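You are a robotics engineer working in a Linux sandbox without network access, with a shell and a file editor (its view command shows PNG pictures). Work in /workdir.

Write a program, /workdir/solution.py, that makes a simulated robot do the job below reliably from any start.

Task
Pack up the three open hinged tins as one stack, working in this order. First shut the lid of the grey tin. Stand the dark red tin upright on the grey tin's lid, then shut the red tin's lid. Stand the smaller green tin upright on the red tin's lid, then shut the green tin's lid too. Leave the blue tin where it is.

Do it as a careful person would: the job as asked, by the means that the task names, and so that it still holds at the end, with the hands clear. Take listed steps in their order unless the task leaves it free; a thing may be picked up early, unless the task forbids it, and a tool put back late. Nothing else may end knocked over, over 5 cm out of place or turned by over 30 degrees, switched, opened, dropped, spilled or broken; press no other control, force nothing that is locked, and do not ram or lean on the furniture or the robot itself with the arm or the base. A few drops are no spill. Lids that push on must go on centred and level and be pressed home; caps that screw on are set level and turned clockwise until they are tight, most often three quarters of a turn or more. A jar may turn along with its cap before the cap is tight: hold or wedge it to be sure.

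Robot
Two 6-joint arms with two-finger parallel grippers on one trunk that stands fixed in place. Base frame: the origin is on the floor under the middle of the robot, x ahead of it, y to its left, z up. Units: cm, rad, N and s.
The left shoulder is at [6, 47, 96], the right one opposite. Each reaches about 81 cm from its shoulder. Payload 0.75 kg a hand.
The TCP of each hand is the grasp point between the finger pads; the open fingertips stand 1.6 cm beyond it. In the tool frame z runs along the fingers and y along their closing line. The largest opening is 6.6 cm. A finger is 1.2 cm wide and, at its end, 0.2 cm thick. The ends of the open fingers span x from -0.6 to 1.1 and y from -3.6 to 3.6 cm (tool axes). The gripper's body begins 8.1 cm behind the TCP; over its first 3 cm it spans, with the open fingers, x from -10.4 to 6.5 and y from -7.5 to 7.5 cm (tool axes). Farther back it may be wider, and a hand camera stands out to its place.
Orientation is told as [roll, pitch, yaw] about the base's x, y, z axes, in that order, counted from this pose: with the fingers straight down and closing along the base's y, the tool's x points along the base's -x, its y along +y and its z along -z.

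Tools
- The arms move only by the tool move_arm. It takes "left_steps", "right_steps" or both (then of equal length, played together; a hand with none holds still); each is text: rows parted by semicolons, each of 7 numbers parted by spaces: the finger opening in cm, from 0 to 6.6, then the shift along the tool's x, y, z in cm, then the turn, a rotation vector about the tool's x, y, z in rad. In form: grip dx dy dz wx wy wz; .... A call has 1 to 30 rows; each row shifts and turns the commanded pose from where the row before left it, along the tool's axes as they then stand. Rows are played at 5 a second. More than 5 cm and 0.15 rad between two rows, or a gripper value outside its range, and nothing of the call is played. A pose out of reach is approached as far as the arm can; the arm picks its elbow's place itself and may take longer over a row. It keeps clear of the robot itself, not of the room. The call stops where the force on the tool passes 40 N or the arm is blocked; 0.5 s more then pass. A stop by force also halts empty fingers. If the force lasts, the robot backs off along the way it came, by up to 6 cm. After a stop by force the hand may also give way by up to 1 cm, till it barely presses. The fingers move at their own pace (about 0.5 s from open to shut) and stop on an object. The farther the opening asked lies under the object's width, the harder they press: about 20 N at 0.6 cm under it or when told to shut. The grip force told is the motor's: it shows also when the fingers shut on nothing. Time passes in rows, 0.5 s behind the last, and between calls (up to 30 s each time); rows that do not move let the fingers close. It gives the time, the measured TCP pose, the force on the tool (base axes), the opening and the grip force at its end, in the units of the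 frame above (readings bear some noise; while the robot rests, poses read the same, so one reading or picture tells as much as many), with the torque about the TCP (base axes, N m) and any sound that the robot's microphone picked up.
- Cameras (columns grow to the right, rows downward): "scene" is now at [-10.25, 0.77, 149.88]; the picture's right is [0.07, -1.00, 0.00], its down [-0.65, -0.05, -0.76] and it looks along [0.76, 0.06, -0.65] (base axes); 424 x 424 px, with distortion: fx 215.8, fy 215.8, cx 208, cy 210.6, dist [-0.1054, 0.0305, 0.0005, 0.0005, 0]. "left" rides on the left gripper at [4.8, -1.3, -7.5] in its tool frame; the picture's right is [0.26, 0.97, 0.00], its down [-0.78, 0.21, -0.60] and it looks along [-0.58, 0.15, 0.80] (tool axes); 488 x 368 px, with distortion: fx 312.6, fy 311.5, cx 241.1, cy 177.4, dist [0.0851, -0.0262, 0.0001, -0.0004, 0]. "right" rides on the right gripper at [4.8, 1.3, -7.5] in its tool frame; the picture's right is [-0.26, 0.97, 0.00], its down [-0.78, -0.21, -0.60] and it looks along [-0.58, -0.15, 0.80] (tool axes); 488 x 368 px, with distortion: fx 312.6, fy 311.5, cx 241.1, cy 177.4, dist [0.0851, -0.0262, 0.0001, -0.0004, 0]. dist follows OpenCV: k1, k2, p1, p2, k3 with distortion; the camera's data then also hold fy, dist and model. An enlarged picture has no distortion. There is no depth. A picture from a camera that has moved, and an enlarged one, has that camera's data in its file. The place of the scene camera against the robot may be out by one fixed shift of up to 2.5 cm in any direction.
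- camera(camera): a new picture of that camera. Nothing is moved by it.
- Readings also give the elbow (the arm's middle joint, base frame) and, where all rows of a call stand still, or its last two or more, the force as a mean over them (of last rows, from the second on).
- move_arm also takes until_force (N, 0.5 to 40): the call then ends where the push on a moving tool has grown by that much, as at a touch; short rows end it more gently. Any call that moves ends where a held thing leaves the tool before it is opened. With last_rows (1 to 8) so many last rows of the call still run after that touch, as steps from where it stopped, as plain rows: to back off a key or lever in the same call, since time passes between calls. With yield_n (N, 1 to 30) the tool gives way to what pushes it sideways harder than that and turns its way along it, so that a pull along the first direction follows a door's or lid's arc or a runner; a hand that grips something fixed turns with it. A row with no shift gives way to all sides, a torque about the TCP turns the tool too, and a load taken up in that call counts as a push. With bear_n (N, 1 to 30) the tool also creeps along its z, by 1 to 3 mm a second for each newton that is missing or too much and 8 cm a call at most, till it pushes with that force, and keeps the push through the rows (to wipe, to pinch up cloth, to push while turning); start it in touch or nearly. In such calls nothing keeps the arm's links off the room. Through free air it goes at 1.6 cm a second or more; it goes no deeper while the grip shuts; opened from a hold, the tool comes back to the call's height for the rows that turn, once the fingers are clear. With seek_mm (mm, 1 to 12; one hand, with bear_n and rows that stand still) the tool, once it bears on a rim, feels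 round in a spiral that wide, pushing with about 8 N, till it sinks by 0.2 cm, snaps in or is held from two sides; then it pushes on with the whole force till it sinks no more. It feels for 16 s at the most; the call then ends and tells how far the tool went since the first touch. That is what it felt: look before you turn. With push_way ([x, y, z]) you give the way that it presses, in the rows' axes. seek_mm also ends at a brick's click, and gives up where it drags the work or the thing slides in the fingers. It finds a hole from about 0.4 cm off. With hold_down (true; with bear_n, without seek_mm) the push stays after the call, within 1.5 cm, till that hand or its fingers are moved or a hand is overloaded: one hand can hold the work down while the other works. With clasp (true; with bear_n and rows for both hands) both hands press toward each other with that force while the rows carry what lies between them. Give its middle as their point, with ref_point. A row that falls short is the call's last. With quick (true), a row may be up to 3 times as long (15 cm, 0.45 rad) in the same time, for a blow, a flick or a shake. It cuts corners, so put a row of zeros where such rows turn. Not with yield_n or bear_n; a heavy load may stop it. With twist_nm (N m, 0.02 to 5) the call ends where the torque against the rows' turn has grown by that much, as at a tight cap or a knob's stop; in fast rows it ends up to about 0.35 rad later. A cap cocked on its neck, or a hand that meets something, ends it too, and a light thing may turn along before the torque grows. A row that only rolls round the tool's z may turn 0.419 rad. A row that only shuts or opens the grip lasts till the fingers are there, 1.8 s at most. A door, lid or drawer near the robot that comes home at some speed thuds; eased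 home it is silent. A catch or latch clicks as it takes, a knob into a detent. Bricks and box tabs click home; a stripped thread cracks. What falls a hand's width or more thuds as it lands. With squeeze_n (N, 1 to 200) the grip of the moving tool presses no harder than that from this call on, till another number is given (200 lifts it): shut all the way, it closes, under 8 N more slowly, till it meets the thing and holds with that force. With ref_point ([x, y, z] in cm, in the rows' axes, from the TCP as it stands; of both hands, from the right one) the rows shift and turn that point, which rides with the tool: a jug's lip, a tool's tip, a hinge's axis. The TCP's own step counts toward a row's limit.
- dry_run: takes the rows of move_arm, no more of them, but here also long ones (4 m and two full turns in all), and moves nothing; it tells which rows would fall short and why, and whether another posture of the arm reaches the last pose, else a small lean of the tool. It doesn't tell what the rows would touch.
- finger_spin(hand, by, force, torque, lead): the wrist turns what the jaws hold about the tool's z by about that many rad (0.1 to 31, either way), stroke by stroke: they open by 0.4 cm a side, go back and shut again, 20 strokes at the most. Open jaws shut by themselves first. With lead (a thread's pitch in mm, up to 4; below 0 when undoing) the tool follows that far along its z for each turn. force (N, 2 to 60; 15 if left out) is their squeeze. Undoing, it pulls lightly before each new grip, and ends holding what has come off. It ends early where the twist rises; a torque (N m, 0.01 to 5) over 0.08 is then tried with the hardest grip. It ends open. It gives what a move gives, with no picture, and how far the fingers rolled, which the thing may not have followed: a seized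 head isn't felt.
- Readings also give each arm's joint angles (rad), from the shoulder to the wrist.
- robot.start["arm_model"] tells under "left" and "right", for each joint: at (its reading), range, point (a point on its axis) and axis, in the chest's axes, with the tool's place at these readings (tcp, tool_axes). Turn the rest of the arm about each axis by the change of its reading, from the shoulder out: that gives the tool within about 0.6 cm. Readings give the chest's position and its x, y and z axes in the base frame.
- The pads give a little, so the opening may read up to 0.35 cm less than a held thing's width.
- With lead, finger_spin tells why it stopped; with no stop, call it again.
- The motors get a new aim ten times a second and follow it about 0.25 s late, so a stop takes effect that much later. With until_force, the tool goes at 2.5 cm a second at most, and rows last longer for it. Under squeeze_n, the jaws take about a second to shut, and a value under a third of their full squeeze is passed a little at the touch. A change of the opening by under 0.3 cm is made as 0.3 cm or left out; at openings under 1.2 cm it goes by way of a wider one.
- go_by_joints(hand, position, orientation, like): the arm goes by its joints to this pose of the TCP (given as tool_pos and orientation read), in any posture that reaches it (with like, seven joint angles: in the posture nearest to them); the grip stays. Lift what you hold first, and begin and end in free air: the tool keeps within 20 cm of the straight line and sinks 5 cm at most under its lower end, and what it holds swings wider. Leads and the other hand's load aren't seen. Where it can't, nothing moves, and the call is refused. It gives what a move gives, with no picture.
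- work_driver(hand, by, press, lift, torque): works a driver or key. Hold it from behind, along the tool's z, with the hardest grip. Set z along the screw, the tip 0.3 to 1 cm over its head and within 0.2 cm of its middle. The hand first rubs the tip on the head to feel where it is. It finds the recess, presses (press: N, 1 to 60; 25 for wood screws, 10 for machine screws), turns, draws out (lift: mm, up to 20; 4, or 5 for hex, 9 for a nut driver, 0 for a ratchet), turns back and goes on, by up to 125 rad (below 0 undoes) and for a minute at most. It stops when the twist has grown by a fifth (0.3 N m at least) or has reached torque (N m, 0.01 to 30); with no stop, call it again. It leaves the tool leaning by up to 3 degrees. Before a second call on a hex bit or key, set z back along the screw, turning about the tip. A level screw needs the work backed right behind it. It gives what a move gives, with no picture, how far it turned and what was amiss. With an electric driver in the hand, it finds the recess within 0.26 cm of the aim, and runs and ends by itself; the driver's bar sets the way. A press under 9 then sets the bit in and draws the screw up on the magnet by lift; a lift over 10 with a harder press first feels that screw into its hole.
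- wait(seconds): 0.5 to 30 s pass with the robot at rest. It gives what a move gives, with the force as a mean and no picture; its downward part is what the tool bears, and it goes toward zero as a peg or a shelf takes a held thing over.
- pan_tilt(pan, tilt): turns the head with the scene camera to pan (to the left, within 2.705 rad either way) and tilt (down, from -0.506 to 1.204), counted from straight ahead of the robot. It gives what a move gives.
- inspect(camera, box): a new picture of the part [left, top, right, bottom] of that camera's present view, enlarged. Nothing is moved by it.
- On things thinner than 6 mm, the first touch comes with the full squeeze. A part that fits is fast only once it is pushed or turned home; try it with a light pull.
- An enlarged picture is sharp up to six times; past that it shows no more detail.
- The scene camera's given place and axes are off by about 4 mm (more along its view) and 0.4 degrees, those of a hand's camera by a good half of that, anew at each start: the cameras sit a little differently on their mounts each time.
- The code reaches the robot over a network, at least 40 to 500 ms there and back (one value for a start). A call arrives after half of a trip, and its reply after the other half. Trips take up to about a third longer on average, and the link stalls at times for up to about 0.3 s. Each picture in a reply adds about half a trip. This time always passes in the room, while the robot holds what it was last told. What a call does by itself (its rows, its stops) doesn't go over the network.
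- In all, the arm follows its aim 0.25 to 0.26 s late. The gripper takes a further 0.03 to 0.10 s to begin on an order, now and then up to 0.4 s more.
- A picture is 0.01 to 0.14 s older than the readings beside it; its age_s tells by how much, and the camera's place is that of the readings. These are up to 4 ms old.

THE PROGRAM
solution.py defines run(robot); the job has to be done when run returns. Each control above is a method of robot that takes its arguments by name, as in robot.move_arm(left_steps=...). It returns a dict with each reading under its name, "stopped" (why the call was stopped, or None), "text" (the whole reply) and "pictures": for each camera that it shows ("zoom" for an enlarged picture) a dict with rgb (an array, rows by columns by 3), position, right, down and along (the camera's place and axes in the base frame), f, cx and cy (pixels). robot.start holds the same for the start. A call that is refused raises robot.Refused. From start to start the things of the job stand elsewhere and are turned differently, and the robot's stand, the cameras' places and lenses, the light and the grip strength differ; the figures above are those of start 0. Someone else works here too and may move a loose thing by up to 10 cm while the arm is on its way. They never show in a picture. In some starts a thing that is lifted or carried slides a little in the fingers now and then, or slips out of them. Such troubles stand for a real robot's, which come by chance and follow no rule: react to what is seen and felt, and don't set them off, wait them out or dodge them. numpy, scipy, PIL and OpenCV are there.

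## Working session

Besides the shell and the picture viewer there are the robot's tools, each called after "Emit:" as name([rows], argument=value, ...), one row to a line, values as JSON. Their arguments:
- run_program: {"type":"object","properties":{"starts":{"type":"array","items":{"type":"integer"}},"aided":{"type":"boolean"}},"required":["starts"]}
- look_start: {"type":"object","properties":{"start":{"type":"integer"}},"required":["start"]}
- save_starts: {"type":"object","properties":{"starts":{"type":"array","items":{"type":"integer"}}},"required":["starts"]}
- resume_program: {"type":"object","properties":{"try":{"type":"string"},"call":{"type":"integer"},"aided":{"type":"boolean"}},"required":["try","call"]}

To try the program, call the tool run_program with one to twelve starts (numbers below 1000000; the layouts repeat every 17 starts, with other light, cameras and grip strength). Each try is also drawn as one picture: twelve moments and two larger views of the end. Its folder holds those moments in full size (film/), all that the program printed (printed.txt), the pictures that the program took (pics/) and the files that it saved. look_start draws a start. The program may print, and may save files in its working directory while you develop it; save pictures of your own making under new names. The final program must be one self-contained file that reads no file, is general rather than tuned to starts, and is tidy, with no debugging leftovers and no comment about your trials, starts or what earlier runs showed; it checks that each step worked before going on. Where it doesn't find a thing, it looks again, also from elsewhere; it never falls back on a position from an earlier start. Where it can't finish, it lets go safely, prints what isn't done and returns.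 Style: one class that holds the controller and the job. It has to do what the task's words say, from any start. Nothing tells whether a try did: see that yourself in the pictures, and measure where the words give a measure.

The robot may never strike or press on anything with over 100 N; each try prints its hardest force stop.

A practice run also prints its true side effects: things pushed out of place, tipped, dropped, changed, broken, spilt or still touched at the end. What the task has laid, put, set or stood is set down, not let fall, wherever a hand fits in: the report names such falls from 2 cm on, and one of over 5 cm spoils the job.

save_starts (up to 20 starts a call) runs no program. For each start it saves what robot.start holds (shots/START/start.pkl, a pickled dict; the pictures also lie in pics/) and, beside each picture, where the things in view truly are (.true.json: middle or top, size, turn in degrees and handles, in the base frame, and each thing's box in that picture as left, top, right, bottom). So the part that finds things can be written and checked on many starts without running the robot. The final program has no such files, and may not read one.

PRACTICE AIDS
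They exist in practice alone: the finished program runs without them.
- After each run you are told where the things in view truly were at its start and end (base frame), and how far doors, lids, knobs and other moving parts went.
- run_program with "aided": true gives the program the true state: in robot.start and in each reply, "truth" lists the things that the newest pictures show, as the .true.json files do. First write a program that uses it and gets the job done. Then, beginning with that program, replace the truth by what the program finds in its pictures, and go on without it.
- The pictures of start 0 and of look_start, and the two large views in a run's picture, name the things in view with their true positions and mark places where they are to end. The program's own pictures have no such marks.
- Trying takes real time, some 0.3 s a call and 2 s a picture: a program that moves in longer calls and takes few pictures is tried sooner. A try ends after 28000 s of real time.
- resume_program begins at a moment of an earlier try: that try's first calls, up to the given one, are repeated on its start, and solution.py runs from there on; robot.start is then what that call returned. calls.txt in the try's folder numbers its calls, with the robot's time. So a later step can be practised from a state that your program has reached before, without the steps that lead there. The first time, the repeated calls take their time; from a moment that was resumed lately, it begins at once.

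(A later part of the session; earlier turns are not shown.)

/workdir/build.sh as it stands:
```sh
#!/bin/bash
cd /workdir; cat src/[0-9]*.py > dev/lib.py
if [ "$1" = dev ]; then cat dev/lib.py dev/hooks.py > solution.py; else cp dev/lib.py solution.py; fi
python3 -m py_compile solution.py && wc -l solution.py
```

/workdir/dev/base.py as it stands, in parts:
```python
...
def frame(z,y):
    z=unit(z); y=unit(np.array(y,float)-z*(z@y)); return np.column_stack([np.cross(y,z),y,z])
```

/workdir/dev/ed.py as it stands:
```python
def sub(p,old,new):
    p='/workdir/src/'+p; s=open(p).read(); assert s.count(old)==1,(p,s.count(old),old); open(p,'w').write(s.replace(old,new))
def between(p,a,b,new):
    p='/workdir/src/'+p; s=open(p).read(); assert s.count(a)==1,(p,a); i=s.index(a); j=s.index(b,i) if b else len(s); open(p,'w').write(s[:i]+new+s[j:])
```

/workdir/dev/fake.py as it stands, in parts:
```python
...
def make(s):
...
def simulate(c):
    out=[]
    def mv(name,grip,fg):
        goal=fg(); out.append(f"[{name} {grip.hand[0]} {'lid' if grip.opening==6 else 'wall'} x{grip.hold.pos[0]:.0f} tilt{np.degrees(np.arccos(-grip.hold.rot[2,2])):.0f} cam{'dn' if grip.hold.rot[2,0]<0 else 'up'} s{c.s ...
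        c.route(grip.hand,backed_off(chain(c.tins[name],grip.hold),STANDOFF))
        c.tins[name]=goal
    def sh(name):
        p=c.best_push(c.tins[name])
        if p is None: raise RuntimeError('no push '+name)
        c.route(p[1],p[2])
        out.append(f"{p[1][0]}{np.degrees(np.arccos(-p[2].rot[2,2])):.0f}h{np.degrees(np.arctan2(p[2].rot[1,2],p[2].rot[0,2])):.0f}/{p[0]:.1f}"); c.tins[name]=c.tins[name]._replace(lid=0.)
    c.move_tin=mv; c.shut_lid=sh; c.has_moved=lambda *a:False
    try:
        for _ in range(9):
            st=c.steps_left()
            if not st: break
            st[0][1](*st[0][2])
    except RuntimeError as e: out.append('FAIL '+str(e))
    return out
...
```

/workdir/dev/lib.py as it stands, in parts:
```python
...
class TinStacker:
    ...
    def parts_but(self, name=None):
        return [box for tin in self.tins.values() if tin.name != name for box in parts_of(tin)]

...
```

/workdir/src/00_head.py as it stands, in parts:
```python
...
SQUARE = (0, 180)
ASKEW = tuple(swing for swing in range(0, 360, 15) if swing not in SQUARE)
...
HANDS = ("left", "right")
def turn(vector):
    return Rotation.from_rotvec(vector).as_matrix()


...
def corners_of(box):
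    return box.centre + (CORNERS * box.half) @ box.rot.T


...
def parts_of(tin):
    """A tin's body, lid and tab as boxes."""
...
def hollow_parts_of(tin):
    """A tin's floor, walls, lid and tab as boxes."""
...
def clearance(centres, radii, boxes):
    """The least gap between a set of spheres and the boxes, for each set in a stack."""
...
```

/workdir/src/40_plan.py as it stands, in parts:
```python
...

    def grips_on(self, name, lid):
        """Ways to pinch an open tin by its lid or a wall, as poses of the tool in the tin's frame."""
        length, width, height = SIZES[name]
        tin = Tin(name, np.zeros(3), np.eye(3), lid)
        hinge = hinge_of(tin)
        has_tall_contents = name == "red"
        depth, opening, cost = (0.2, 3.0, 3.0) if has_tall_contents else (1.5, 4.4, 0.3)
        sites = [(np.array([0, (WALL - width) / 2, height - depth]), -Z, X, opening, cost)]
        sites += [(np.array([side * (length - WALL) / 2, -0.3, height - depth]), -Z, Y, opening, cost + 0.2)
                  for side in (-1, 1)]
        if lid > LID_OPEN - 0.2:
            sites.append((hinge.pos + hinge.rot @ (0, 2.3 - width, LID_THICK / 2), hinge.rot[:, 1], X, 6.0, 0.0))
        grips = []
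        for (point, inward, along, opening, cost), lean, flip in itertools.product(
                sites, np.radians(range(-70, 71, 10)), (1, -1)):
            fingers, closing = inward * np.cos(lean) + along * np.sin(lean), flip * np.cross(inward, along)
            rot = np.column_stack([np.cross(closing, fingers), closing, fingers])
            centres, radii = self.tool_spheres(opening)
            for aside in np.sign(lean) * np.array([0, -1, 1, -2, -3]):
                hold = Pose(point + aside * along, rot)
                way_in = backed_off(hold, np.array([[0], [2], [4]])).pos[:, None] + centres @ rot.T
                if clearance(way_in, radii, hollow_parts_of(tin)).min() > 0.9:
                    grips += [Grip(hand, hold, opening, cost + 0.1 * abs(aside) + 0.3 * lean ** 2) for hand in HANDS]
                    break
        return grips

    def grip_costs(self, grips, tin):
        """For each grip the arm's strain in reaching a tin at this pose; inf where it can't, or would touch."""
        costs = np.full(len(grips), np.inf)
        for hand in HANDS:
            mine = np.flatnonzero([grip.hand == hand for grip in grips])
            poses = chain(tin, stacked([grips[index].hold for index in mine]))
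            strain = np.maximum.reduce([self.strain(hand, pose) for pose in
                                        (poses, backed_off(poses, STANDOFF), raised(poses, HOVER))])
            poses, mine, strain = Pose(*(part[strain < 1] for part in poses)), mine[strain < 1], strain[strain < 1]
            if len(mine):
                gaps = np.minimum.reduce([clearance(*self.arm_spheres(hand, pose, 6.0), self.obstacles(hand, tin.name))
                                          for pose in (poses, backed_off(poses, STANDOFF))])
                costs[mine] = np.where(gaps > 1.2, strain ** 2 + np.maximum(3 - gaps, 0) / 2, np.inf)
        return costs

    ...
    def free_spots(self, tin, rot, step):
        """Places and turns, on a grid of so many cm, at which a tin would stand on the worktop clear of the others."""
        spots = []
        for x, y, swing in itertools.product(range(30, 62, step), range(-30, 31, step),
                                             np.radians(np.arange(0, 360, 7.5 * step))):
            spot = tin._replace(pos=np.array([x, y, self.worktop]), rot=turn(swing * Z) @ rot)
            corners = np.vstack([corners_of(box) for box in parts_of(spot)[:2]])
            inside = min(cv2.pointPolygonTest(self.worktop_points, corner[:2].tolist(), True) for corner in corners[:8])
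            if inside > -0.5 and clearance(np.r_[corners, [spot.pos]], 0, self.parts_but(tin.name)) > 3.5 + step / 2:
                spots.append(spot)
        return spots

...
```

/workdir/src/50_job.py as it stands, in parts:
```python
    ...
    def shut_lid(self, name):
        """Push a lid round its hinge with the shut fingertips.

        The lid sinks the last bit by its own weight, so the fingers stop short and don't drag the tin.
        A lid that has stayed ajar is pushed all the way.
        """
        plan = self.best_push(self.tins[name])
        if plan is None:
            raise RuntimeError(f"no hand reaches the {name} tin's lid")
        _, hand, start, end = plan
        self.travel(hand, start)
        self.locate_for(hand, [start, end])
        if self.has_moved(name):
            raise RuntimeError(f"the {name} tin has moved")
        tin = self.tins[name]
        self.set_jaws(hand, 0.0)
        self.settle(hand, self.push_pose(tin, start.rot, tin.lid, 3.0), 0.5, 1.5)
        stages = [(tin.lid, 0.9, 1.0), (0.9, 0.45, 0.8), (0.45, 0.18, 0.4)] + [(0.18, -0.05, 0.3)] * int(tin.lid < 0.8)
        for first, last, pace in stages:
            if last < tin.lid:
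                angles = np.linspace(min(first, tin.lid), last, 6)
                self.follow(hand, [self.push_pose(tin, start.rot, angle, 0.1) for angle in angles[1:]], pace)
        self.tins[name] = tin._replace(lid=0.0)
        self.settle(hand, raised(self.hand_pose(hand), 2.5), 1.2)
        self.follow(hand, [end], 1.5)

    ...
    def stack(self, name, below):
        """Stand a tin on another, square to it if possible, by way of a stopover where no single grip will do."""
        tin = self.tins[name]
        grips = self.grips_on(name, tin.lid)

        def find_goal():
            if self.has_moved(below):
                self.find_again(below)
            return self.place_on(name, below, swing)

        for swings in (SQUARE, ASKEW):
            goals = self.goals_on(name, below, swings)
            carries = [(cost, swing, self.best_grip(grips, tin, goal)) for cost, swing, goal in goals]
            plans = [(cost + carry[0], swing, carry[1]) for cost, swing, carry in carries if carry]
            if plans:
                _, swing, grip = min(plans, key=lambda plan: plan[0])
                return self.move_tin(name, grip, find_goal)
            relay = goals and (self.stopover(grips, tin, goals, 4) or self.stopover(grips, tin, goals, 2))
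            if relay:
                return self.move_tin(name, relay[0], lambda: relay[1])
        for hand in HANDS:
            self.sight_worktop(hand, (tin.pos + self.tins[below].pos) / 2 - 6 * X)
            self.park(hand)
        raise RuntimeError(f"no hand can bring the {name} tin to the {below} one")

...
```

```bash
cd /workdir/dev && sed -i 's/c.has_moved=lambda \*a:False/c.has_moved=c.sight_worktop=c.park=lambda *a:False/' fake.py && OMP_NUM_THREADS=1 python3 fake.py 2>&1 | tail -20
```

```text
0 l55h15/0.8 [red l lid x0 tilt27 camdn s0.0/0.0 ->(41,10,90)] l40h-30/0.7 [green r lid x0 tilt43 camdn s0.0/0.3 ->(38,-18,120)] [green r lid x0 tilt71 camup s0.0/0.4 ->(41,10,90)] l55h-30/0.7 2s
1 l40h-30/0.8 [red l lid x0 tilt43 camup s0.0/0.0 ->(53,12,90)] l55h-15/0.8 [green r lid x0 tilt52 camdn s0.0/0.0 ->(50,-10,90)] [green l lid x0 tilt71 camdn s0.4/0.0 ->(53,12,90)] l55h-30/0.7 1s
2 r70h15/0.8 [red l lid x0 tilt27 camdn s0.0/0.0 ->(34,5,90)] l55h-15/0.7 [green r wall x1 tilt50 camdn s0.0/0.7 ->(34,5,90)] l55h-30/0.7 1s
3 l55h15/0.9 [red l lid x0 tilt35 camup s0.0/0.0 ->(48,10,90)] l55h-15/0.7 [green r wall x0 tilt40 camdn s0.2/0.0 ->(46,-14,90)] [green l lid x0 tilt62 camdn s0.7/0.0 ->(48,10,90)] l55h-30/0.7 1s
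4 l40h-30/0.9 [red l lid x0 tilt43 camup s0.0/0.0 ->(46,5,90)] l55h-15/0.7 [green r lid x0 tilt27 camdn s0.0/0.0 ->(46,-18,120)] [green r lid x0 tilt71 camup s0.0/0.3 ->(46,5,90)] l70h-15/0.8 1s
5 r70h15/0.8 [red l lid x0 tilt35 camdn s0.0/0.0 ->(38,5,90)] l55h-15/0.7 [green r wall x0 tilt10 camdn s0.0/0.0 ->(38,-18,90)] [green r lid x0 tilt62 camup s0.0/0.1 ->(38,5,90)] l55h-30/0.7 2s
6 l40h-30/0.9 [red l lid x0 tilt35 camup s0.0/0.0 ->(49,10,90)] l55h-15/0.7 FAIL no hand can bring the green tin to the red one 10s
7 l55h15/0.8 [red l lid x0 tilt35 camup s0.0/0.0 ->(53,17,90)] l40h-30/0.6 [green r lid x0 tilt27 camup s0.0/0.0 ->(38,-2,150)] [green l lid x0 tilt62 camdn s0.2/0.0 ->(53,17,90)] l55h-15/0.7 2s
8 l40h-30/0.8 [red l lid x0 tilt35 camup s0.0/0.0 ->(53,15,90)] l40h-30/0.7 [green r wall x1 tilt50 camdn s0.5/0.8 ->(50,-6,90)] [green l lid x0 tilt62 camdn s0.2/0.0 ->(53,15,90)] l55h-30/0.7 1s
9 r40h30/0.7 [red r lid x-1 tilt62 camdn s0.3/0.0 ->(53,-10,90)] r55h15/0.7 [green r lid x0 tilt71 camdn s0.8/0.0 ->(53,-10,90)] r55h30/0.8 1s
10 r70h15/0.8 [red l lid x0 tilt27 camdn s0.0/0.0 ->(35,5,90)] l55h-15/0.7 [green r lid x0 tilt43 camdn s0.4/0.6 ->(35,5,90)] l55h-30/0.7 1s
11 l70h0/1.0 [red l lid x0 tilt43 camup s0.0/0.1 ->(50,5,90)] l55h-15/0.8 [green r wall x0 tilt10 camdn s0.0/0.0 ->(46,-22,-0)] [green r lid x0 tilt71 camdn s0.0/0.6 ->(50,5,90)] l70h-15/0.8 1s
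12 l40h-30/0.8 [red l lid x0 tilt43 camup s0.0/0.0 ->(53,12,90)] l55h-15/0.8 [green l lid x0 tilt52 camup s0.3/0.2 ->(53,12,90)] l55h-30/0.7 1s
13 l55h15/0.8 [red l lid x0 tilt35 camup s0.0/0.0 ->(53,16,90)] l40h-30/0.7 [green l lid x0 tilt52 camup s0.3/0.1 ->(53,16,90)] l55h-30/0.7 1s
14 r70h15/0.9 [red l lid x1 tilt62 camup s0.0/0.2 ->(53,0,90)] l70h-15/1.1 [green r lid x0 tilt43 camdn s0.1/0.0 ->(58,-22,90)] [green r lid x0 tilt71 camup s0.0/0.5 ->(53,0,90)] r70h30/1.4 1s
15 l40h-30/0.9 [red l lid x0 tilt43 camup s0.0/0.0 ->(47,5,90)] l55h-15/0.8 [green r lid x0 tilt71 camup s0.0/0.3 ->(47,5,90)] l70h-15/0.8 1s
16 l40h-30/0.9 [red l lid x0 tilt43 camup s0.0/0.1 ->(53,10,90)] l55h-15/0.7 [green r lid x0 tilt35 camdn s0.0/0.0 ->(48,-10,90)] [green l lid x0 tilt71 camdn s0.3/0.0 ->(53,10,90)] l55h-30/0.8 3s
```

```bash
cd /workdir/dev && python3 - <<'E'
from ed import *
sub('40_plan.py','''    def grips_on(self, name, lid):
        """Ways to pinch an open tin by its lid or a wall, as poses of the tool in the tin's frame."""
''','''    def grips_on(self, name, lid, off_centre):
        """Ways to pinch an open tin by its lid or a wall, as poses of the tool in the tin's frame.

        Grips that lie off centre, toward the wrist, hold less well but reach farther.
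        """
''')
sub('40_plan.py','''np.sign(lean) * np.array([0, -1, 1, -2, -3]):''','''np.sign(lean) * (np.array([0, -1, 1, -2, -3]) - off_centre):''')
sub('40_plan.py','''                if clearance(way_in, radii, hollow_parts_of(tin)).min() > 0.9:
''','''                if abs(aside) <= 3 and clearance(way_in, radii, hollow_parts_of(tin)).min() > 0.9:
''')
sub('40_plan.py','if inside > -0.5 and','if inside > -0.8 and')
sub('50_job.py','''        tin = self.tins[name]
        grips = self.grips_on(name, tin.lid)

''','''        tin = self.tins[name]
        centred = self.grips_on(name, tin.lid, 0.0)
        every = centred + self.grips_on(name, tin.lid, 3.0)

''')
sub('50_job.py','for swings in (SQUARE, ASKEW):','for swings, grips in ((SQUARE, centred), (SQUARE, every), (ASKEW, every)):')
E
cd .. && ./build.sh dev && cd dev && cat > fake2.py <<'E'
from fake import *
def one(k):
    rng=np.random.default_rng(k); s=k%17; c=make(s); n=['grey','red','green'][(k//17)%3]; t=c.tins[n]
    for _ in range(200):
        a=rng.uniform(0,6.3); d=rng.uniform(5,10); m=t._replace(pos=t.pos+(d*np.cos(a),d*np.sin(a),0),rot=turn(rng.uniform(-.3,.3)*Z)@t.rot)
        cs=np.vstack([corners_of(b) for b in parts_of(m)[:2]])
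        if min(cv2.pointPolygonTest(c.worktop_points,q[:2].tolist(),True) for q in cs[:8])>0 and clearance(np.r_[cs,[m.pos]],0,c.parts_but(n))>2: c.tins[n]=m; break
    t0=time.time(); o=simulate(c)
    return ' '.join([str(s),n,str(t.pos[:2]),str(c.tins[n].pos[:2] if 0 else m.pos[:2]),*(o if 'FAIL' in o[-1] else ['ok']),'%.0fs'%(time.time()-t0)])
if __name__=='__main__':
    from multiprocessing import Pool
    print(*simulate(make(6)))
    R=Pool(2).map(one,range(102),1); print(sum('FAIL' in r for r in R),'of',len(R)); print(*[r for r in R if 'FAIL' in r or int(r.split()[-1][:-1])>20],sep='\n')
E
OMP_NUM_THREADS=1 python3 fake2.py 2>&1 | tail -30
```

```text
1204 solution.py
  File "/workdir/dev/fake2.py", line 8, in one
    t0=time.time(); o=simulate(c)
                      ~~~~~~~~^^^
  File "/workdir/dev/fake.py", line 34, in simulate
    st[0][1](*st[0][2])
    ~~~~~~~~^^^^^^^^^^^
  File "/workdir/dev/lib.py", line 1087, in stack
    relay = goals and (self.stopover(grips, tin, goals, 4) or self.stopover(grips, tin, goals, 2))
                       ~~~~~~~~~~~~~^^^^^^^^^^^^^^^^^^^^^^
  File "/workdir/dev/lib.py", line 889, in stopover
    there = self.grip_costs(grips, spot)
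  File "/workdir/dev/lib.py", line 810, in grip_costs
    poses = chain(tin, stacked([grips[index].hold for index in mine]))
  File "/workdir/dev/lib.py", line 70, in chain
    return Pose(first.pos + (first.rot @ second.pos[..., None])[..., 0], first.rot @ second.rot)
                             ~~~~~~~~~~^~~~~~~~~~~~~~~~~~~~~~~
ValueError: matmul: Input operand 1 has a mismatch in its core dimension 0, with gufunc signature (n?,k),(k,m?)->(n?,m?) (size 0 is different from 3)
"""

The above exception was the direct cause of the following exception:

Traceback (most recent call last):
  File "/workdir/dev/fake2.py", line 13, in <module>
    R=Pool(2).map(one,range(102),1); print(sum('FAIL' in r for r in R),'of',len(R)); print(*[r for r in R if 'FAIL' in r or int(r.split()[-1][:-1])>20],sep='\n')
ValueError: matmul: Input operand 1 has a mismatch in its core dimension 0, with gufunc signature (n?,k),(k,m?)->(n?,m?) (size 0 is different from 3)
```

```bash
cd /workdir/dev && python3 - <<'E'
from ed import *
sub('40_plan.py','''        for hand in HANDS:
            mine = np.flatnonzero''','''        for hand in {grip.hand for grip in grips}:
            mine = np.flatnonzero''')
E
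cd .. && ./build.sh dev && cd dev && OMP_NUM_THREADS=1 python3 fake2.py 2>&1 | tail -30
```

```text
1204 solution.py
l40h-30/0.9 [red l lid x0 tilt35 camup s0.0/0.0 ->(49,10,90)] l55h-15/0.7 [green r lid x0 tilt27 camdn s0.0/0.0 ->(46,-10,90)] [green l lid x0 tilt62 camdn s0.4/0.0 ->(49,10,90)] l55h-30/0.7
5 of 102
14 grey [53.   0.1] [56.4 -5.8] ok 40s
6 green [ 54.7  -18.27] [ 62.56 -15.17] l40h-30/0.9 [red l lid x0 tilt35 camup s0.0/0.0 ->(49,10,90)] l55h-15/0.7 FAIL no hand can bring the green tin to the red one 2s
8 grey [53. 15.] [62.86 15.36] FAIL no push grey 0s
14 grey [53.   0.1] [60.07 -2.35] r70h15/1.2 [red l lid x3 tilt71 camup s0.0/0.5 ->(60,-2,101)] r70h15/1.6 FAIL no hand can bring the green tin to the red one 6s
0 green [ 36.  -15.5] [ 43.08 -13.47] l55h15/0.8 [red l lid x0 tilt27 camdn s0.0/0.0 ->(41,10,90)] l40h-30/0.7 [green r wall x0 tilt10 camup s0.1/0.0 ->(38,-18,-0)] [green r lid x0 tilt71 camdn s0.0/0.4 ->(41,10,90)] FAIL there is no free way for the right arm 2s
9 green [ 44.35 -34.21] [ 44.89 -25.28] FAIL no push grey 0s
```

Emit:
run_program(starts=[6,9,10,11,12,13,15,16], aided=true)

```text
start 6: the program ran to its end; ended at 233 s after 207 calls; force stops 0; side effects: none; picture: runs/012_start6/film.png
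truly, at the start (base frame, cm): pocket change tin lid middle [42.9, 10.0, 101.4], turned to 108.0 degrees (shut 0.0, open 108.0); mending tin middle [47.2, 28.0, 94.2], turned 90.0 degrees; mending tin lid middle [40.9, 28.0, 101.4], turned to 108.0 degrees (shut 0.0, open 108.0); plant label tin middle [54.7, -18.3, 94.7], turned 113.0 degrees; plant label tin lid middle [49.5, -20.5, 101.9], turned to 108.0 degrees (shut 0.0, open 108.0); thread spool middle [48.5, 23.1, 93.6], turned 97.0 degrees
truly, at the end (base frame, cm): pocket change tin lid middle [49.4, 10.0, 97.3], turned to -0.0 degrees (shut 0.0, open 108.0); mending tin middle [49.3, 10.0, 100.5], turned 91.0 degrees; mending tin lid middle [49.5, 10.0, 103.6], turned to -0.0 degrees (shut 0.0, open 108.0); plant label tin middle [50.0, 10.0, 107.3], turned 91.0 degrees; plant label tin lid middle [50.2, 10.0, 110.9], turned to -0.0 degrees (shut 0.0, open 108.0)
truly, parts that move: pocket change tin lid turns from 0 (shut) to 108 (open) degrees: 108 at the start, -0 to 108 on the way, -0 at the end; mending tin lid turns from 0 (shut) to 108 (open) degrees: 108 at the start, -0 to 108 on the way, -0 at the end; plant label tin lid turns from 0 (shut) to 108 (open) degrees: 108 at the start, -0 to 108 on the way, -0 at the end; flower bulb tin lid turns from 0 (shut) to 108 (open) degrees: -0 at the start, -0 to -0 on the way, -0 at the end; food box cabinet drawer slides from 0 (shut) to 392 (open) mm: 0 at the start, 0 to 0 on the way, 0 at the end; pan cabinet drawer slides from 0 (shut) to 392 (open) mm: 0 at the start, 0 to 0 on the way, 0 at the end
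The three tins are stacked and shut.

start 9: the program ran to its end; ended at 280 s after 196 calls; force stops 0; side effects: none; picture: runs/012_start9/film.png
truly, at the start (base frame, cm): pocket change tin lid middle [46.7, -10.4, 101.4], turned to 108.0 degrees (shut 0.0, open 108.0); mending tin middle [51.0, 7.6, 94.2], turned 90.0 degrees; mending tin lid middle [44.7, 7.6, 101.4], turned to 108.0 degrees (shut 0.0, open 108.0); plant label tin middle [44.3, -34.2, 94.7], turned 48.0 degrees; plant label tin lid middle [40.2, -30.4, 101.9], turned to 108.0 degrees (shut 0.0, open 108.0); pocket change tin middle [53.0, -10.4, 94.2], turned 90.0 degrees; pan cabinet drawer middle [48.5, 39.0, 77.0], slid to 0.0 (shut 0.0, open 39.2)
truly, at the end (base frame, cm): pocket change tin lid middle [53.2, -10.4, 97.3], turned to -0.0 degrees (shut 0.0, open 108.0); mending tin middle [52.8, -10.1, 100.5], turned 90.0 degrees; mending tin lid middle [53.0, -10.1, 103.6], turned to -0.0 degrees (shut 0.0, open 108.0); plant label tin middle [53.0, -10.1, 107.3], turned 89.0 degrees; plant label tin lid middle [53.3, -10.1, 110.9], turned to -0.0 degrees (shut 0.0, open 108.0)
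truly, parts that move: pocket change tin lid turns from 0 (shut) to 108 (open) degrees: 108 at the start, -0 to 108 on the way, -0 at the end; mending tin lid turns from 0 (shut) to 108 (open) degrees: 108 at the start, -0 to 108 on the way, -0 at the end; plant label tin lid turns from 0 (shut) to 108 (open) degrees: 108 at the start, -0 to 108 on the way, -0 at the end; pan cabinet drawer slides from 0 (shut) to 392 (open) mm: 0 at the start, 0 to 0 on the way, 0 at the end; food box cabinet drawer slides from 0 (shut) to 392 (open) mm: 0 at the start, 0 to 0 on the way, 0 at the end; flower bulb tin lid turns from 0 (shut) to 108 (open) degrees: -0 at the start, -0 to -0 on the way, -0 at the end
The three tins are stacked and shut.

start 10: the program ran to its end; ended at 488 s after 331 calls; force stops 0; side effects: labels tin was dropped, not set down; plant label tin was let fall 10 cm into its place; picture: runs/012_start10/film.png
truly, at the start (base frame, cm): pocket change tin lid middle [28.5, 5.0, 101.4], turned to 108.0 degrees (shut 0.0, open 108.0); mending tin middle [32.8, 23.0, 94.2], turned 90.0 degrees; mending tin lid middle [26.5, 23.0, 101.4], turned to 108.0 degrees (shut 0.0, open 108.0); plant label tin middle [43.7, -21.3, 94.7], turned 54.0 degrees; plant label tin lid middle [39.1, -18.0, 101.9], turned to 108.0 degrees (shut 0.0, open 108.0); thread spool middle [34.1, 18.1, 93.6], turned 97.0 degrees; pan cabinet drawer middle [48.5, 39.0, 77.0], slid to 0.0 (shut 0.0, open 39.2)
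truly, at the end (base frame, cm): pocket change tin lid middle [35.1, 5.0, 97.3], turned to -0.0 degrees (shut 0.0, open 108.0); mending tin middle [35.3, 5.0, 100.5], turned 90.0 degrees; mending tin lid middle [35.5, 5.0, 103.6], turned to -0.0 degrees (shut 0.0, open 108.0); plant label tin middle [47.7, 3.3, 94.7], turned 108.0 degrees; plant label tin lid middle [46.0, 2.8, 101.6], turned to 52.9 degrees (shut 0.0, open 108.0)
truly, parts that move: pocket change tin lid turns from 0 (shut) to 108 (open) degrees: 108 at the start, -0 to 108 on the way, -0 at the end; mending tin lid turns from 0 (shut) to 108 (open) degrees: 108 at the start, -0 to 108 on the way, -0 at the end; plant label tin lid turns from 0 (shut) to 108 (open) degrees: 108 at the start, 52.9 to 108 on the way, 52.9 at the end; pan cabinet drawer slides from 0 (shut) to 392 (open) mm: 0 at the start, 0 to 0 on the way, 0 at the end; flower bulb tin lid turns from 0 (shut) to 108 (open) degrees: -0 at the start, -0 to -0 on the way, -0 at the end; food box cabinet drawer slides from 0 (shut) to 392 (open) mm: 0 at the start, 0 to 0 on the way, 0 at the end
Setback: no hand can bring the green tin to the red one
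Setback: no hand can bring the green tin to the red one
Setback: no hand can bring the green tin to the red one
Setback: no hand can bring the green tin to the red one
Setback: no hand can bring the green tin to the red one
Setback: no hand can bring the green tin to the red one
Setback: no hand can bring the green tin to the red one
Setback: no hand can bring the green tin to the red one
Setback: no hand can bring the green tin to the red one
Not done: stand the green tin on the red one; shut the green tin

start 11: the program ran to its end; ended at 261 s after 203 calls; force stops 0; side effects: none; picture: runs/012_start11/film.png
truly, at the start (base frame, cm): pocket change tin lid middle [43.3, 5.0, 101.4], turned to 108.0 degrees (shut 0.0, open 108.0); mending tin middle [47.6, 23.0, 94.2], turned 90.0 degrees; mending tin lid middle [41.3, 23.0, 101.4], turned to 108.0 degrees (shut 0.0, open 108.0); plant label tin middle [45.9, -23.5, 94.7], turned -69.0 degrees; plant label tin lid middle [51.1, -21.5, 101.9], turned to 108.0 degrees (shut 0.0, open 108.0); plant label middle [47.4, -22.7, 92.0], turned -69.0 degrees
truly, at the end (base frame, cm): pocket change tin lid middle [49.8, 5.0, 97.3], turned to -0.0 degrees (shut 0.0, open 108.0); mending tin middle [49.6, 5.4, 100.5], turned 91.0 degrees; mending tin lid middle [49.8, 5.4, 103.6], turned to -0.0 degrees (shut 0.0, open 108.0); plant label tin middle [51.3, 5.7, 107.3], turned 89.0 degrees; plant label tin lid middle [51.5, 5.7, 110.9], turned to -0.0 degrees (shut 0.0, open 108.0)
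truly, parts that move: pocket change tin lid turns from 0 (shut) to 108 (open) degrees: 108 at the start, -0 to 108 on the way, -0 at the end; mending tin lid turns from 0 (shut) to 108 (open) degrees: 108 at the start, -0 to 108 on the way, -0 at the end; plant label tin lid turns from 0 (shut) to 108 (open) degrees: 108 at the start, -0 to 108 on the way, -0 at the end; flower bulb tin lid turns from 0 (shut) to 108 (open) degrees: -0 at the start, -0 to -0 on the way, -0 at the end; food box cabinet drawer slides from 0 (shut) to 392 (open) mm: 0 at the start, 0 to 0 on the way, 0 at the end; pan cabinet drawer slides from 0 (shut) to 392 (open) mm: 0 at the start, 0 to 0 on the way, 0 at the end
The three tins are stacked and shut.

start 12: the program ran to its end; ended at 198 s after 165 calls; force stops 0; side effects: none; picture: runs/012_start12/film.png
truly, at the start (base frame, cm): pocket change tin lid middle [46.7, 12.1, 101.4], turned to 108.0 degrees (shut 0.0, open 108.0); mending tin middle [51.0, 30.1, 94.2], turned 90.0 degrees; mending tin lid middle [44.7, 30.1, 101.4], turned to 108.0 degrees (shut 0.0, open 108.0); plant label tin middle [37.8, -10.3, 94.7], turned 83.0 degrees; plant label tin lid middle [32.2, -9.6, 101.9], turned to 108.0 degrees (shut 0.0, open 108.0); thread spool middle [52.3, 25.2, 93.6], turned 97.0 degrees; thread spool middle [52.3, 29.5, 93.6], turned 83.0 degrees; pocket change tin middle [53.0, 12.1, 94.2], turned 90.0 degrees
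truly, at the end (base frame, cm): pocket change tin lid middle [53.2, 12.1, 97.3], turned to -0.0 degrees (shut 0.0, open 108.0); mending tin middle [53.2, 12.3, 100.5], turned 90.0 degrees; mending tin lid middle [53.3, 12.3, 103.6], turned to -0.0 degrees (shut 0.0, open 108.0); plant label tin middle [53.8, 12.2, 107.3], turned 91.0 degrees; plant label tin lid middle [54.0, 12.2, 110.9], turned to -0.0 degrees (shut 0.0, open 108.0)
truly, parts that move: pocket change tin lid turns from 0 (shut) to 108 (open) degrees: 108 at the start, -0 to 108 on the way, -0 at the end; mending tin lid turns from 0 (shut) to 108 (open) degrees: 108 at the start, -0 to 108 on the way, -0 at the end; plant label tin lid turns from 0 (shut) to 108 (open) degrees: 108 at the start, -0 to 108 on the way, -0 at the end; food box cabinet drawer slides from 0 (shut) to 392 (open) mm: 0 at the start, 0 to 0 on the way, 0 at the end; flower bulb tin lid turns from 0 (shut) to 108 (open) degrees: -0 at the start, -0 to -0 on the way, -0 at the end; pan cabinet drawer slides from 0 (shut) to 392 (open) mm: 0 at the start, 0 to 0 on the way, 0 at the end
The three tins are stacked and shut.

start 13: the program ran to its end; ended at 193 s after 163 calls; force stops 0; side effects: none; picture: runs/012_start13/film.png
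truly, at the start (base frame, cm): pocket change tin lid middle [46.7, 15.6, 101.4], turned to 108.0 degrees (shut 0.0, open 108.0); mending tin middle [51.0, 33.6, 94.2], turned 90.0 degrees; mending tin lid middle [44.7, 33.6, 101.4], turned to 108.0 degrees (shut 0.0, open 108.0); plant label tin middle [42.9, -8.8, 94.7], turned 89.0 degrees; plant label tin lid middle [37.3, -8.8, 101.9], turned to 108.0 degrees (shut 0.0, open 108.0); thread spool middle [52.3, 28.7, 93.6], turned 97.0 degrees; thread spool middle [52.3, 33.0, 93.6], turned 83.0 degrees; pocket change tin middle [53.0, 15.6, 94.2], turned 90.0 degrees
truly, at the end (base frame, cm): pocket change tin lid middle [53.2, 15.6, 97.3], turned to -0.0 degrees (shut 0.0, open 108.0); mending tin middle [53.0, 15.8, 100.5], turned 91.0 degrees; mending tin lid middle [53.2, 15.8, 103.6], turned to -0.0 degrees (shut 0.0, open 108.0); plant label tin middle [54.2, 16.2, 107.3], turned 89.0 degrees; plant label tin lid middle [54.4, 16.2, 110.9], turned to -0.0 degrees (shut 0.0, open 108.0)
truly, parts that move: pocket change tin lid turns from 0 (shut) to 108 (open) degrees: 108 at the start, -0 to 108 on the way, -0 at the end; mending tin lid turns from 0 (shut) to 108 (open) degrees: 108 at the start, -0 to 108 on the way, -0 at the end; plant label tin lid turns from 0 (shut) to 108 (open) degrees: 108 at the start, -0 to 108 on the way, -0 at the end; food box cabinet drawer slides from 0 (shut) to 392 (open) mm: 0 at the start, 0 to 0 on the way, 0 at the end; flower bulb tin lid turns from 0 (shut) to 108 (open) degrees: -0 at the start, -0 to -0 on the way, -0 at the end; pan cabinet drawer slides from 0 (shut) to 392 (open) mm: 0 at the start, 0 to 0 on the way, 0 at the end
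The three tins are stacked and shut.

start 15: the program ran to its end; ended at 181 s after 164 calls; force stops 0; side effects: none; picture: runs/012_start15/film.png
truly, at the start (base frame, cm): pocket change tin lid middle [40.4, 5.0, 101.4], turned to 108.0 degrees (shut 0.0, open 108.0); mending tin middle [44.7, 23.0, 94.2], turned 90.0 degrees; mending tin lid middle [38.4, 23.0, 101.4], turned to 108.0 degrees (shut 0.0, open 108.0); plant label tin middle [45.5, -23.4, 94.7], turned 92.0 degrees; plant label tin lid middle [39.9, -23.6, 101.9], turned to 108.0 degrees (shut 0.0, open 108.0); pan cabinet drawer middle [48.5, 39.0, 77.0], slid to 0.0 (shut 0.0, open 39.2)
truly, at the end (base frame, cm): pocket change tin lid middle [46.9, 5.0, 97.3], turned to -0.0 degrees (shut 0.0, open 108.0); mending tin middle [46.9, 5.2, 100.5], turned 90.0 degrees; mending tin lid middle [47.0, 5.2, 103.6], turned to -0.0 degrees (shut 0.0, open 108.0); plant label tin middle [47.6, 4.6, 107.3], turned 92.0 degrees; plant label tin lid middle [47.6, 4.6, 112.1], turned to 16.5 degrees (shut 0.0, open 108.0)
truly, parts that move: pocket change tin lid turns from 0 (shut) to 108 (open) degrees: 108 at the start, -0 to 108 on the way, -0 at the end; mending tin lid turns from 0 (shut) to 108 (open) degrees: 108 at the start, -0 to 108 on the way, -0 at the end; plant label tin lid turns from 0 (shut) to 108 (open) degrees: 108 at the start, 16.5 to 108 on the way, 16.5 at the end; pan cabinet drawer slides from 0 (shut) to 392 (open) mm: 0 at the start, 0 to 0 on the way, 0 at the end; flower bulb tin lid turns from 0 (shut) to 108 (open) degrees: -0 at the start, -0 to -0 on the way, -0 at the end; food box cabinet drawer slides from 0 (shut) to 392 (open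) mm: 0 at the start, 0 to 0 on the way, 0 at the end
The three tins are stacked and shut.

start 16: the program ran to its end; ended at 444 s after 293 calls; force stops 0; side effects: none; picture: runs/012_start16/film.png
truly, at the start (base frame, cm): pocket change tin lid middle [46.7, 10.0, 101.4], turned to 108.0 degrees (shut 0.0, open 108.0); mending tin middle [51.0, 28.0, 94.2], turned 90.0 degrees; mending tin lid middle [44.7, 28.0, 101.4], turned to 108.0 degrees (shut 0.0, open 108.0); plant label tin middle [49.7, -9.4, 94.7], turned 61.0 degrees; plant label tin lid middle [44.8, -6.7, 101.9], turned to 108.0 degrees (shut 0.0, open 108.0); thread spool middle [52.3, 23.1, 93.6], turned 97.0 degrees; thread spool middle [52.3, 27.4, 93.6], turned 83.0 degrees; pocket change tin middle [53.0, 10.0, 94.2], turned 90.0 degrees
truly, at the end (base frame, cm): pocket change tin lid middle [53.2, 10.0, 97.3], turned to -0.0 degrees (shut 0.0, open 108.0); mending tin middle [52.9, 10.0, 100.5], turned 90.0 degrees; mending tin lid middle [53.1, 10.0, 103.6], turned to -0.0 degrees (shut 0.0, open 108.0); plant label tin middle [59.4, 10.2, 107.1], turned 87.0 degrees; plant label tin lid middle [54.9, 10.5, 114.9], turned to 99.3 degrees (shut 0.0, open 108.0)
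truly, parts that move: pocket change tin lid turns from 0 (shut) to 108 (open) degrees: 108 at the start, -0 to 108 on the way, -0 at the end; mending tin lid turns from 0 (shut) to 108 (open) degrees: 108 at the start, -0 to 108 on the way, -0 at the end; plant label tin lid turns from 0 (shut) to 108 (open) degrees: 108 at the start, 99.3 to 108 on the way, 99.3 at the end; food box cabinet drawer slides from 0 (shut) to 392 (open) mm: 0 at the start, 0 to 0 on the way, 0 at the end; flower bulb tin lid turns from 0 (shut) to 108 (open) degrees: -0 at the start, -0 to -0 on the way, -0 at the end; pan cabinet drawer slides from 0 (shut) to 392 (open) mm: 0 at the start, 0 to 0 on the way, 0 at the end
Setback: no hand can bring the green tin to the red one
Setback: no hand can bring the green tin to the red one
Setback: no hand can bring the green tin to the red one
Setback: no hand can bring the green tin to the red one
Setback: no hand can bring the green tin to the red one
Setback: no hand can bring the green tin to the red one
Setback: no hand can bring the green tin to the red one
Setback: no hand can bring the green tin to the red one
Setback: no hand can bring the green tin to the red one
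Not done: stand the green tin on the red one; shut the green tin
```

```bash
cd /workdir && for s in 10 15 16; do echo == $s; sed -n '/SHUT green/,$p' runs/012_start$s/log.txt | sed 's/  */ /g' | cut -c1-175 | head -24; done
```

```text
== 10
 279.7 SHUT green call 203
 285.9 mv l [ 21.57 8.07 122.04] err [-0.46 0.05 -0.55] 0.9 F 15 str 0.00
 285.9 locate#77 left True [-2.42 1.07 4.17] [ 1.87 -1.66 0.13]
 285.9 moved?#78 False green [ 35.36 5.64 104.81] yaw 90.2 tilt 0.0 lid 109.1 ag 0.62 TRUE [35.7, 5.2] foot 104.05 yaw 90.0 tilt 0 lid 108.0 
 289.1 jaws l 0.0 0.0 25.9
 291.6 mv l [ 24.41 6.43 116.75] err [-0.14 -0.13 0.52] 0.8 F 6 str 0.00
 292.6 mv l [ 24.41 6.43 116.75] err [-0.03 -0.16 0.13] 0.4 F 6 str 0.00
 295.9 mv l [ 34.05 5.98 118.57] err [-0.03 0.14 -0.64] 0.9 F 15 str 0.00
 297.7 mv l [ 35.13 5.98 116.18] err [ 0.07 -0.17 0.53] 0.4 F 7 str 0.00
 299.7 mv l [ 35.16 5.98 114.81] err [ 0.14 0.13 -0.06] 0.2 F 7 str 0.01
 301.3 mv l [ 35.3 6.12 117.25] err [-0.01 -0.03 -0.95] 0.8 F 12 str 0.00
 303.2 mv l [ 32.84 7.21 120.62] err [ 0.52 -0.31 -1.26] 1.7 F 9 str 0.00
 307.1 mv l [ 27.96 48.12 119.21] err [ 0.03 0.51 -0.13] 2.3 F 7 str 0.76
 308.9 track#79 False green [ 35.36 5.64 104.81] yaw 90.2 tilt 0.0 lid 0.0 ag 0.03 TRUE [47.7, 3.3] foot 91.45 yaw 108.0 tilt 0 lid 52.9 
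 313.2 search#86 green [52.05 2.98 92.26] yaw 107.9 tilt 0.0 lid 0.6 ag 0.56 TRUE [47.7, 3.3] foot 91.45 yaw 108.0 tilt 0 lid 52.9 
 313.2 track#87 True red [34.86 5.31 98.54] yaw 90.2 tilt 0.0 lid 1.0 ag 1.00 TRUE [35.3, 5.0] foot 97.75 yaw 90.0 tilt 0 lid -0.0 
 313.2 track#88 True grey [34.43 5.28 92.27] yaw 90.3 tilt 0.0 lid 0.0 ag 0.96 lid -0.0 
 313.2 track#89 True blue [57.17 5.44 92.27] yaw -88.9 tilt 0.0 lid 4.4 ag 0.83 
 313.2 STACK green red call 228
 313.2 stopover 4 None 0.0s
 313.2 stopover 2 None 0.0s
 313.2 stopover 4 None 0.0s
 313.2 stopover 2 None 0.0s
 313.2 stopover 4 None 0.0s
== 15
 156.5 SHUT green call 147
 161.2 mv l [ 34.55 5.08 120.6 ] err [-0.3 0.1 -0.61] 1.2 F 17 str 0.00
 161.2 locate#66 left False [ 1.3 -0.96 0.89] [0. 0. 0.]
 161.2 moved?#67 False green [ 49.17 4.01 104.55] yaw 92.1 tilt 0.0 lid 107.1 ag 0.62 TRUE [47.6, 4.6] foot 104.05 yaw 92.0 tilt 0 lid 108.0 
 163.2 jaws l 0.0 0.0 22.1
 164.8 mv l [ 38.18 4.11 116.23] err [-0.13 -0.13 0.59] 0.7 F 7 str 0.00
 165.6 mv l [ 38.18 4.11 116.23] err [ 0. -0.2 0.02] 0.3 F 6 str 0.00
 168.6 mv l [ 47.36 4.27 118.07] err [-0.06 0.33 -0.58] 0.9 F 19 str 0.01
 170.1 mv l [ 48.44 4.31 115.69] err [ 0.05 -0.14 0.66] 0.6 F 7 str 0.00
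 172.1 mv l [ 48.47 4.31 114.31] err [ 0.07 -0.07 -0.04] 0.1 F 8 str 0.00
 173.4 mv l [ 48.54 4.25 116.77] err [ 0.02 -0.11 -1.04] 1.1 F 18 str 0.00
 175.0 mv l [ 45.56 5.04 119.43] err [ 0.53 -0.43 -1.42] 1.6 F 8 str 0.00
 179.0 mv l [ 29.31 46.04 118.88] err [0. 0.69 0.04] 2.6 F 15 str 0.71
 180.6 track#68 True green [ 49.19 3.9 104.55] yaw 91.3 tilt 0.0 lid 0.0 ag 0.76 TRUE [47.6, 4.6] foot 104.05 yaw 92.0 tilt 0 lid 16.5 
 180.6 track#69 True red [48.21 4.56 98.28] yaw 90.0 tilt 0.0 lid 0.0 ag 0.96 TRUE [46.9, 5.2] foot 97.75 yaw 90.0 tilt 0 lid -0.0 
 180.6 track#70 True grey [47.95 4.4 92.01] yaw 89.2 tilt 0.0 lid 0.0 ag 0.84 lid -0.0 
 180.6 track#71 False blue [70.09 4.19 92.01] yaw -91.3 tilt 0.0 lid 4.2 ag 0.00 
== 16
 252.3 SHUT green call 177
 259.0 mv l [ 38.25 10.63 121.44] err [-0.35 0.2 -0.43] 1.2 F 15 str 0.00
 259.0 locate#78 left False [-1.59 -0.7 1.62] [0. 0. 0.]
 259.0 moved?#79 False green [ 52.83 9.21 105.35] yaw 90.0 tilt 0.0 lid 106.7 ag 0.75 TRUE [53.5, 10.3] foot 104.05 yaw 91.0 tilt 0 lid 107.8 
 262.3 jaws l 0.0 0.0 21.0
 264.1 mv l [ 41.88 9.66 117.07] err [-0.02 -0.04 0.66] 0.4 F 6 str 0.00
 265.2 mv l [ 41.88 9.66 117.07] err [ 0. 0.01 -0.05] 0.4 F 7 str 0.00
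 268.5 mv l [ 51.02 9.5 118.87] err [ 0.04 -0.14 -0.63] 1.0 F 18 str 0.07
 270.3 mv l [ 52.1 9.5 116.48] err [ 0.08 -0.12 0.58] 0.6 F 7 str 0.23
 272.4 mv l [ 52.14 9.5 115.11] err [ 0.01 0.05 -0.02] 0.2 F 7 str 0.29
 274.1 mv l [ 52.15 9.55 117.59] err [ 0.1 -0.05 -1.11] 0.8 F 15 str 0.22
 275.9 mv l [ 49.22 10.23 120.22] err [ 0.57 -0.41 -1.32] 1.5 F 13 str 0.00
 280.0 mv l [ 26.42 46.29 119.61] err [-0.13 0.75 0.26] 2.0 F 13 str 0.74
 281.9 track#80 False green [ 52.83 9.21 105.35] yaw 90.0 tilt 0.0 lid 0.0 ag 0.03 TRUE [59.4, 10.2] foot 103.85 yaw 87.0 tilt 4 lid 99.3 
 281.9 search#83 green [76.57 10.55 92.8 ] yaw -85.8 tilt 0.0 lid 109.0 ag 0.38 TRUE [59.4, 10.2] foot 103.85 yaw 87.0 tilt 4 lid 99.3 
 281.9 track#84 True red [52. 8.97 99.08] yaw 89.2 tilt 0.0 lid 0.8 ag 0.73 TRUE [52.9, 10.0] foot 97.75 yaw 90.0 tilt 0 lid -0.0 
 281.9 track#85 True grey [51.96 8.94 92.8 ] yaw 89.7 tilt 0.0 lid 0.0 ag 0.88 lid -0.0 
 281.9 track#86 False blue [74.34 8.8 92.8 ] yaw 89.9 tilt 0.0 lid 7.8 ag 0.10 
 281.9 STACK green red call 197
 281.9 stopover 4 None 0.0s
 281.9 stopover 2 None 0.0s
 281.9 stopover 4 None 0.0s
 281.9 stopover 2 None 0.0s
 281.9 stopover 4 None 0.0s
```

```bash
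cd /workdir/dev && python3 show.py 012_start10 78 86 012_start15 67 68 012_start16 79 80 && tail -30 ../runs/012_start16/calls.txt | head -5; sed -n '177,192p' ../runs/012_start16/calls.txt | cut -c1-420
```

```text
264 396.7 s move_arm
265 397.0 s inspect
266 400.2 s move_arm
267 403.3 s move_arm
268 403.6 s inspect
177 254.6 s inspect
178 259.0 s move_arm
179 259.3 s inspect
180 260.1 s inspect
181 262.3 s move_arm
182 264.1 s move_arm
183 265.2 s move_arm
184 268.5 s move_arm
185 270.3 s move_arm
186 272.4 s move_arm
187 274.1 s move_arm
188 275.9 s move_arm
189 280.0 s move_arm
190 281.9 s move_arm
191 282.2 s inspect
192 282.9 s inspect
```

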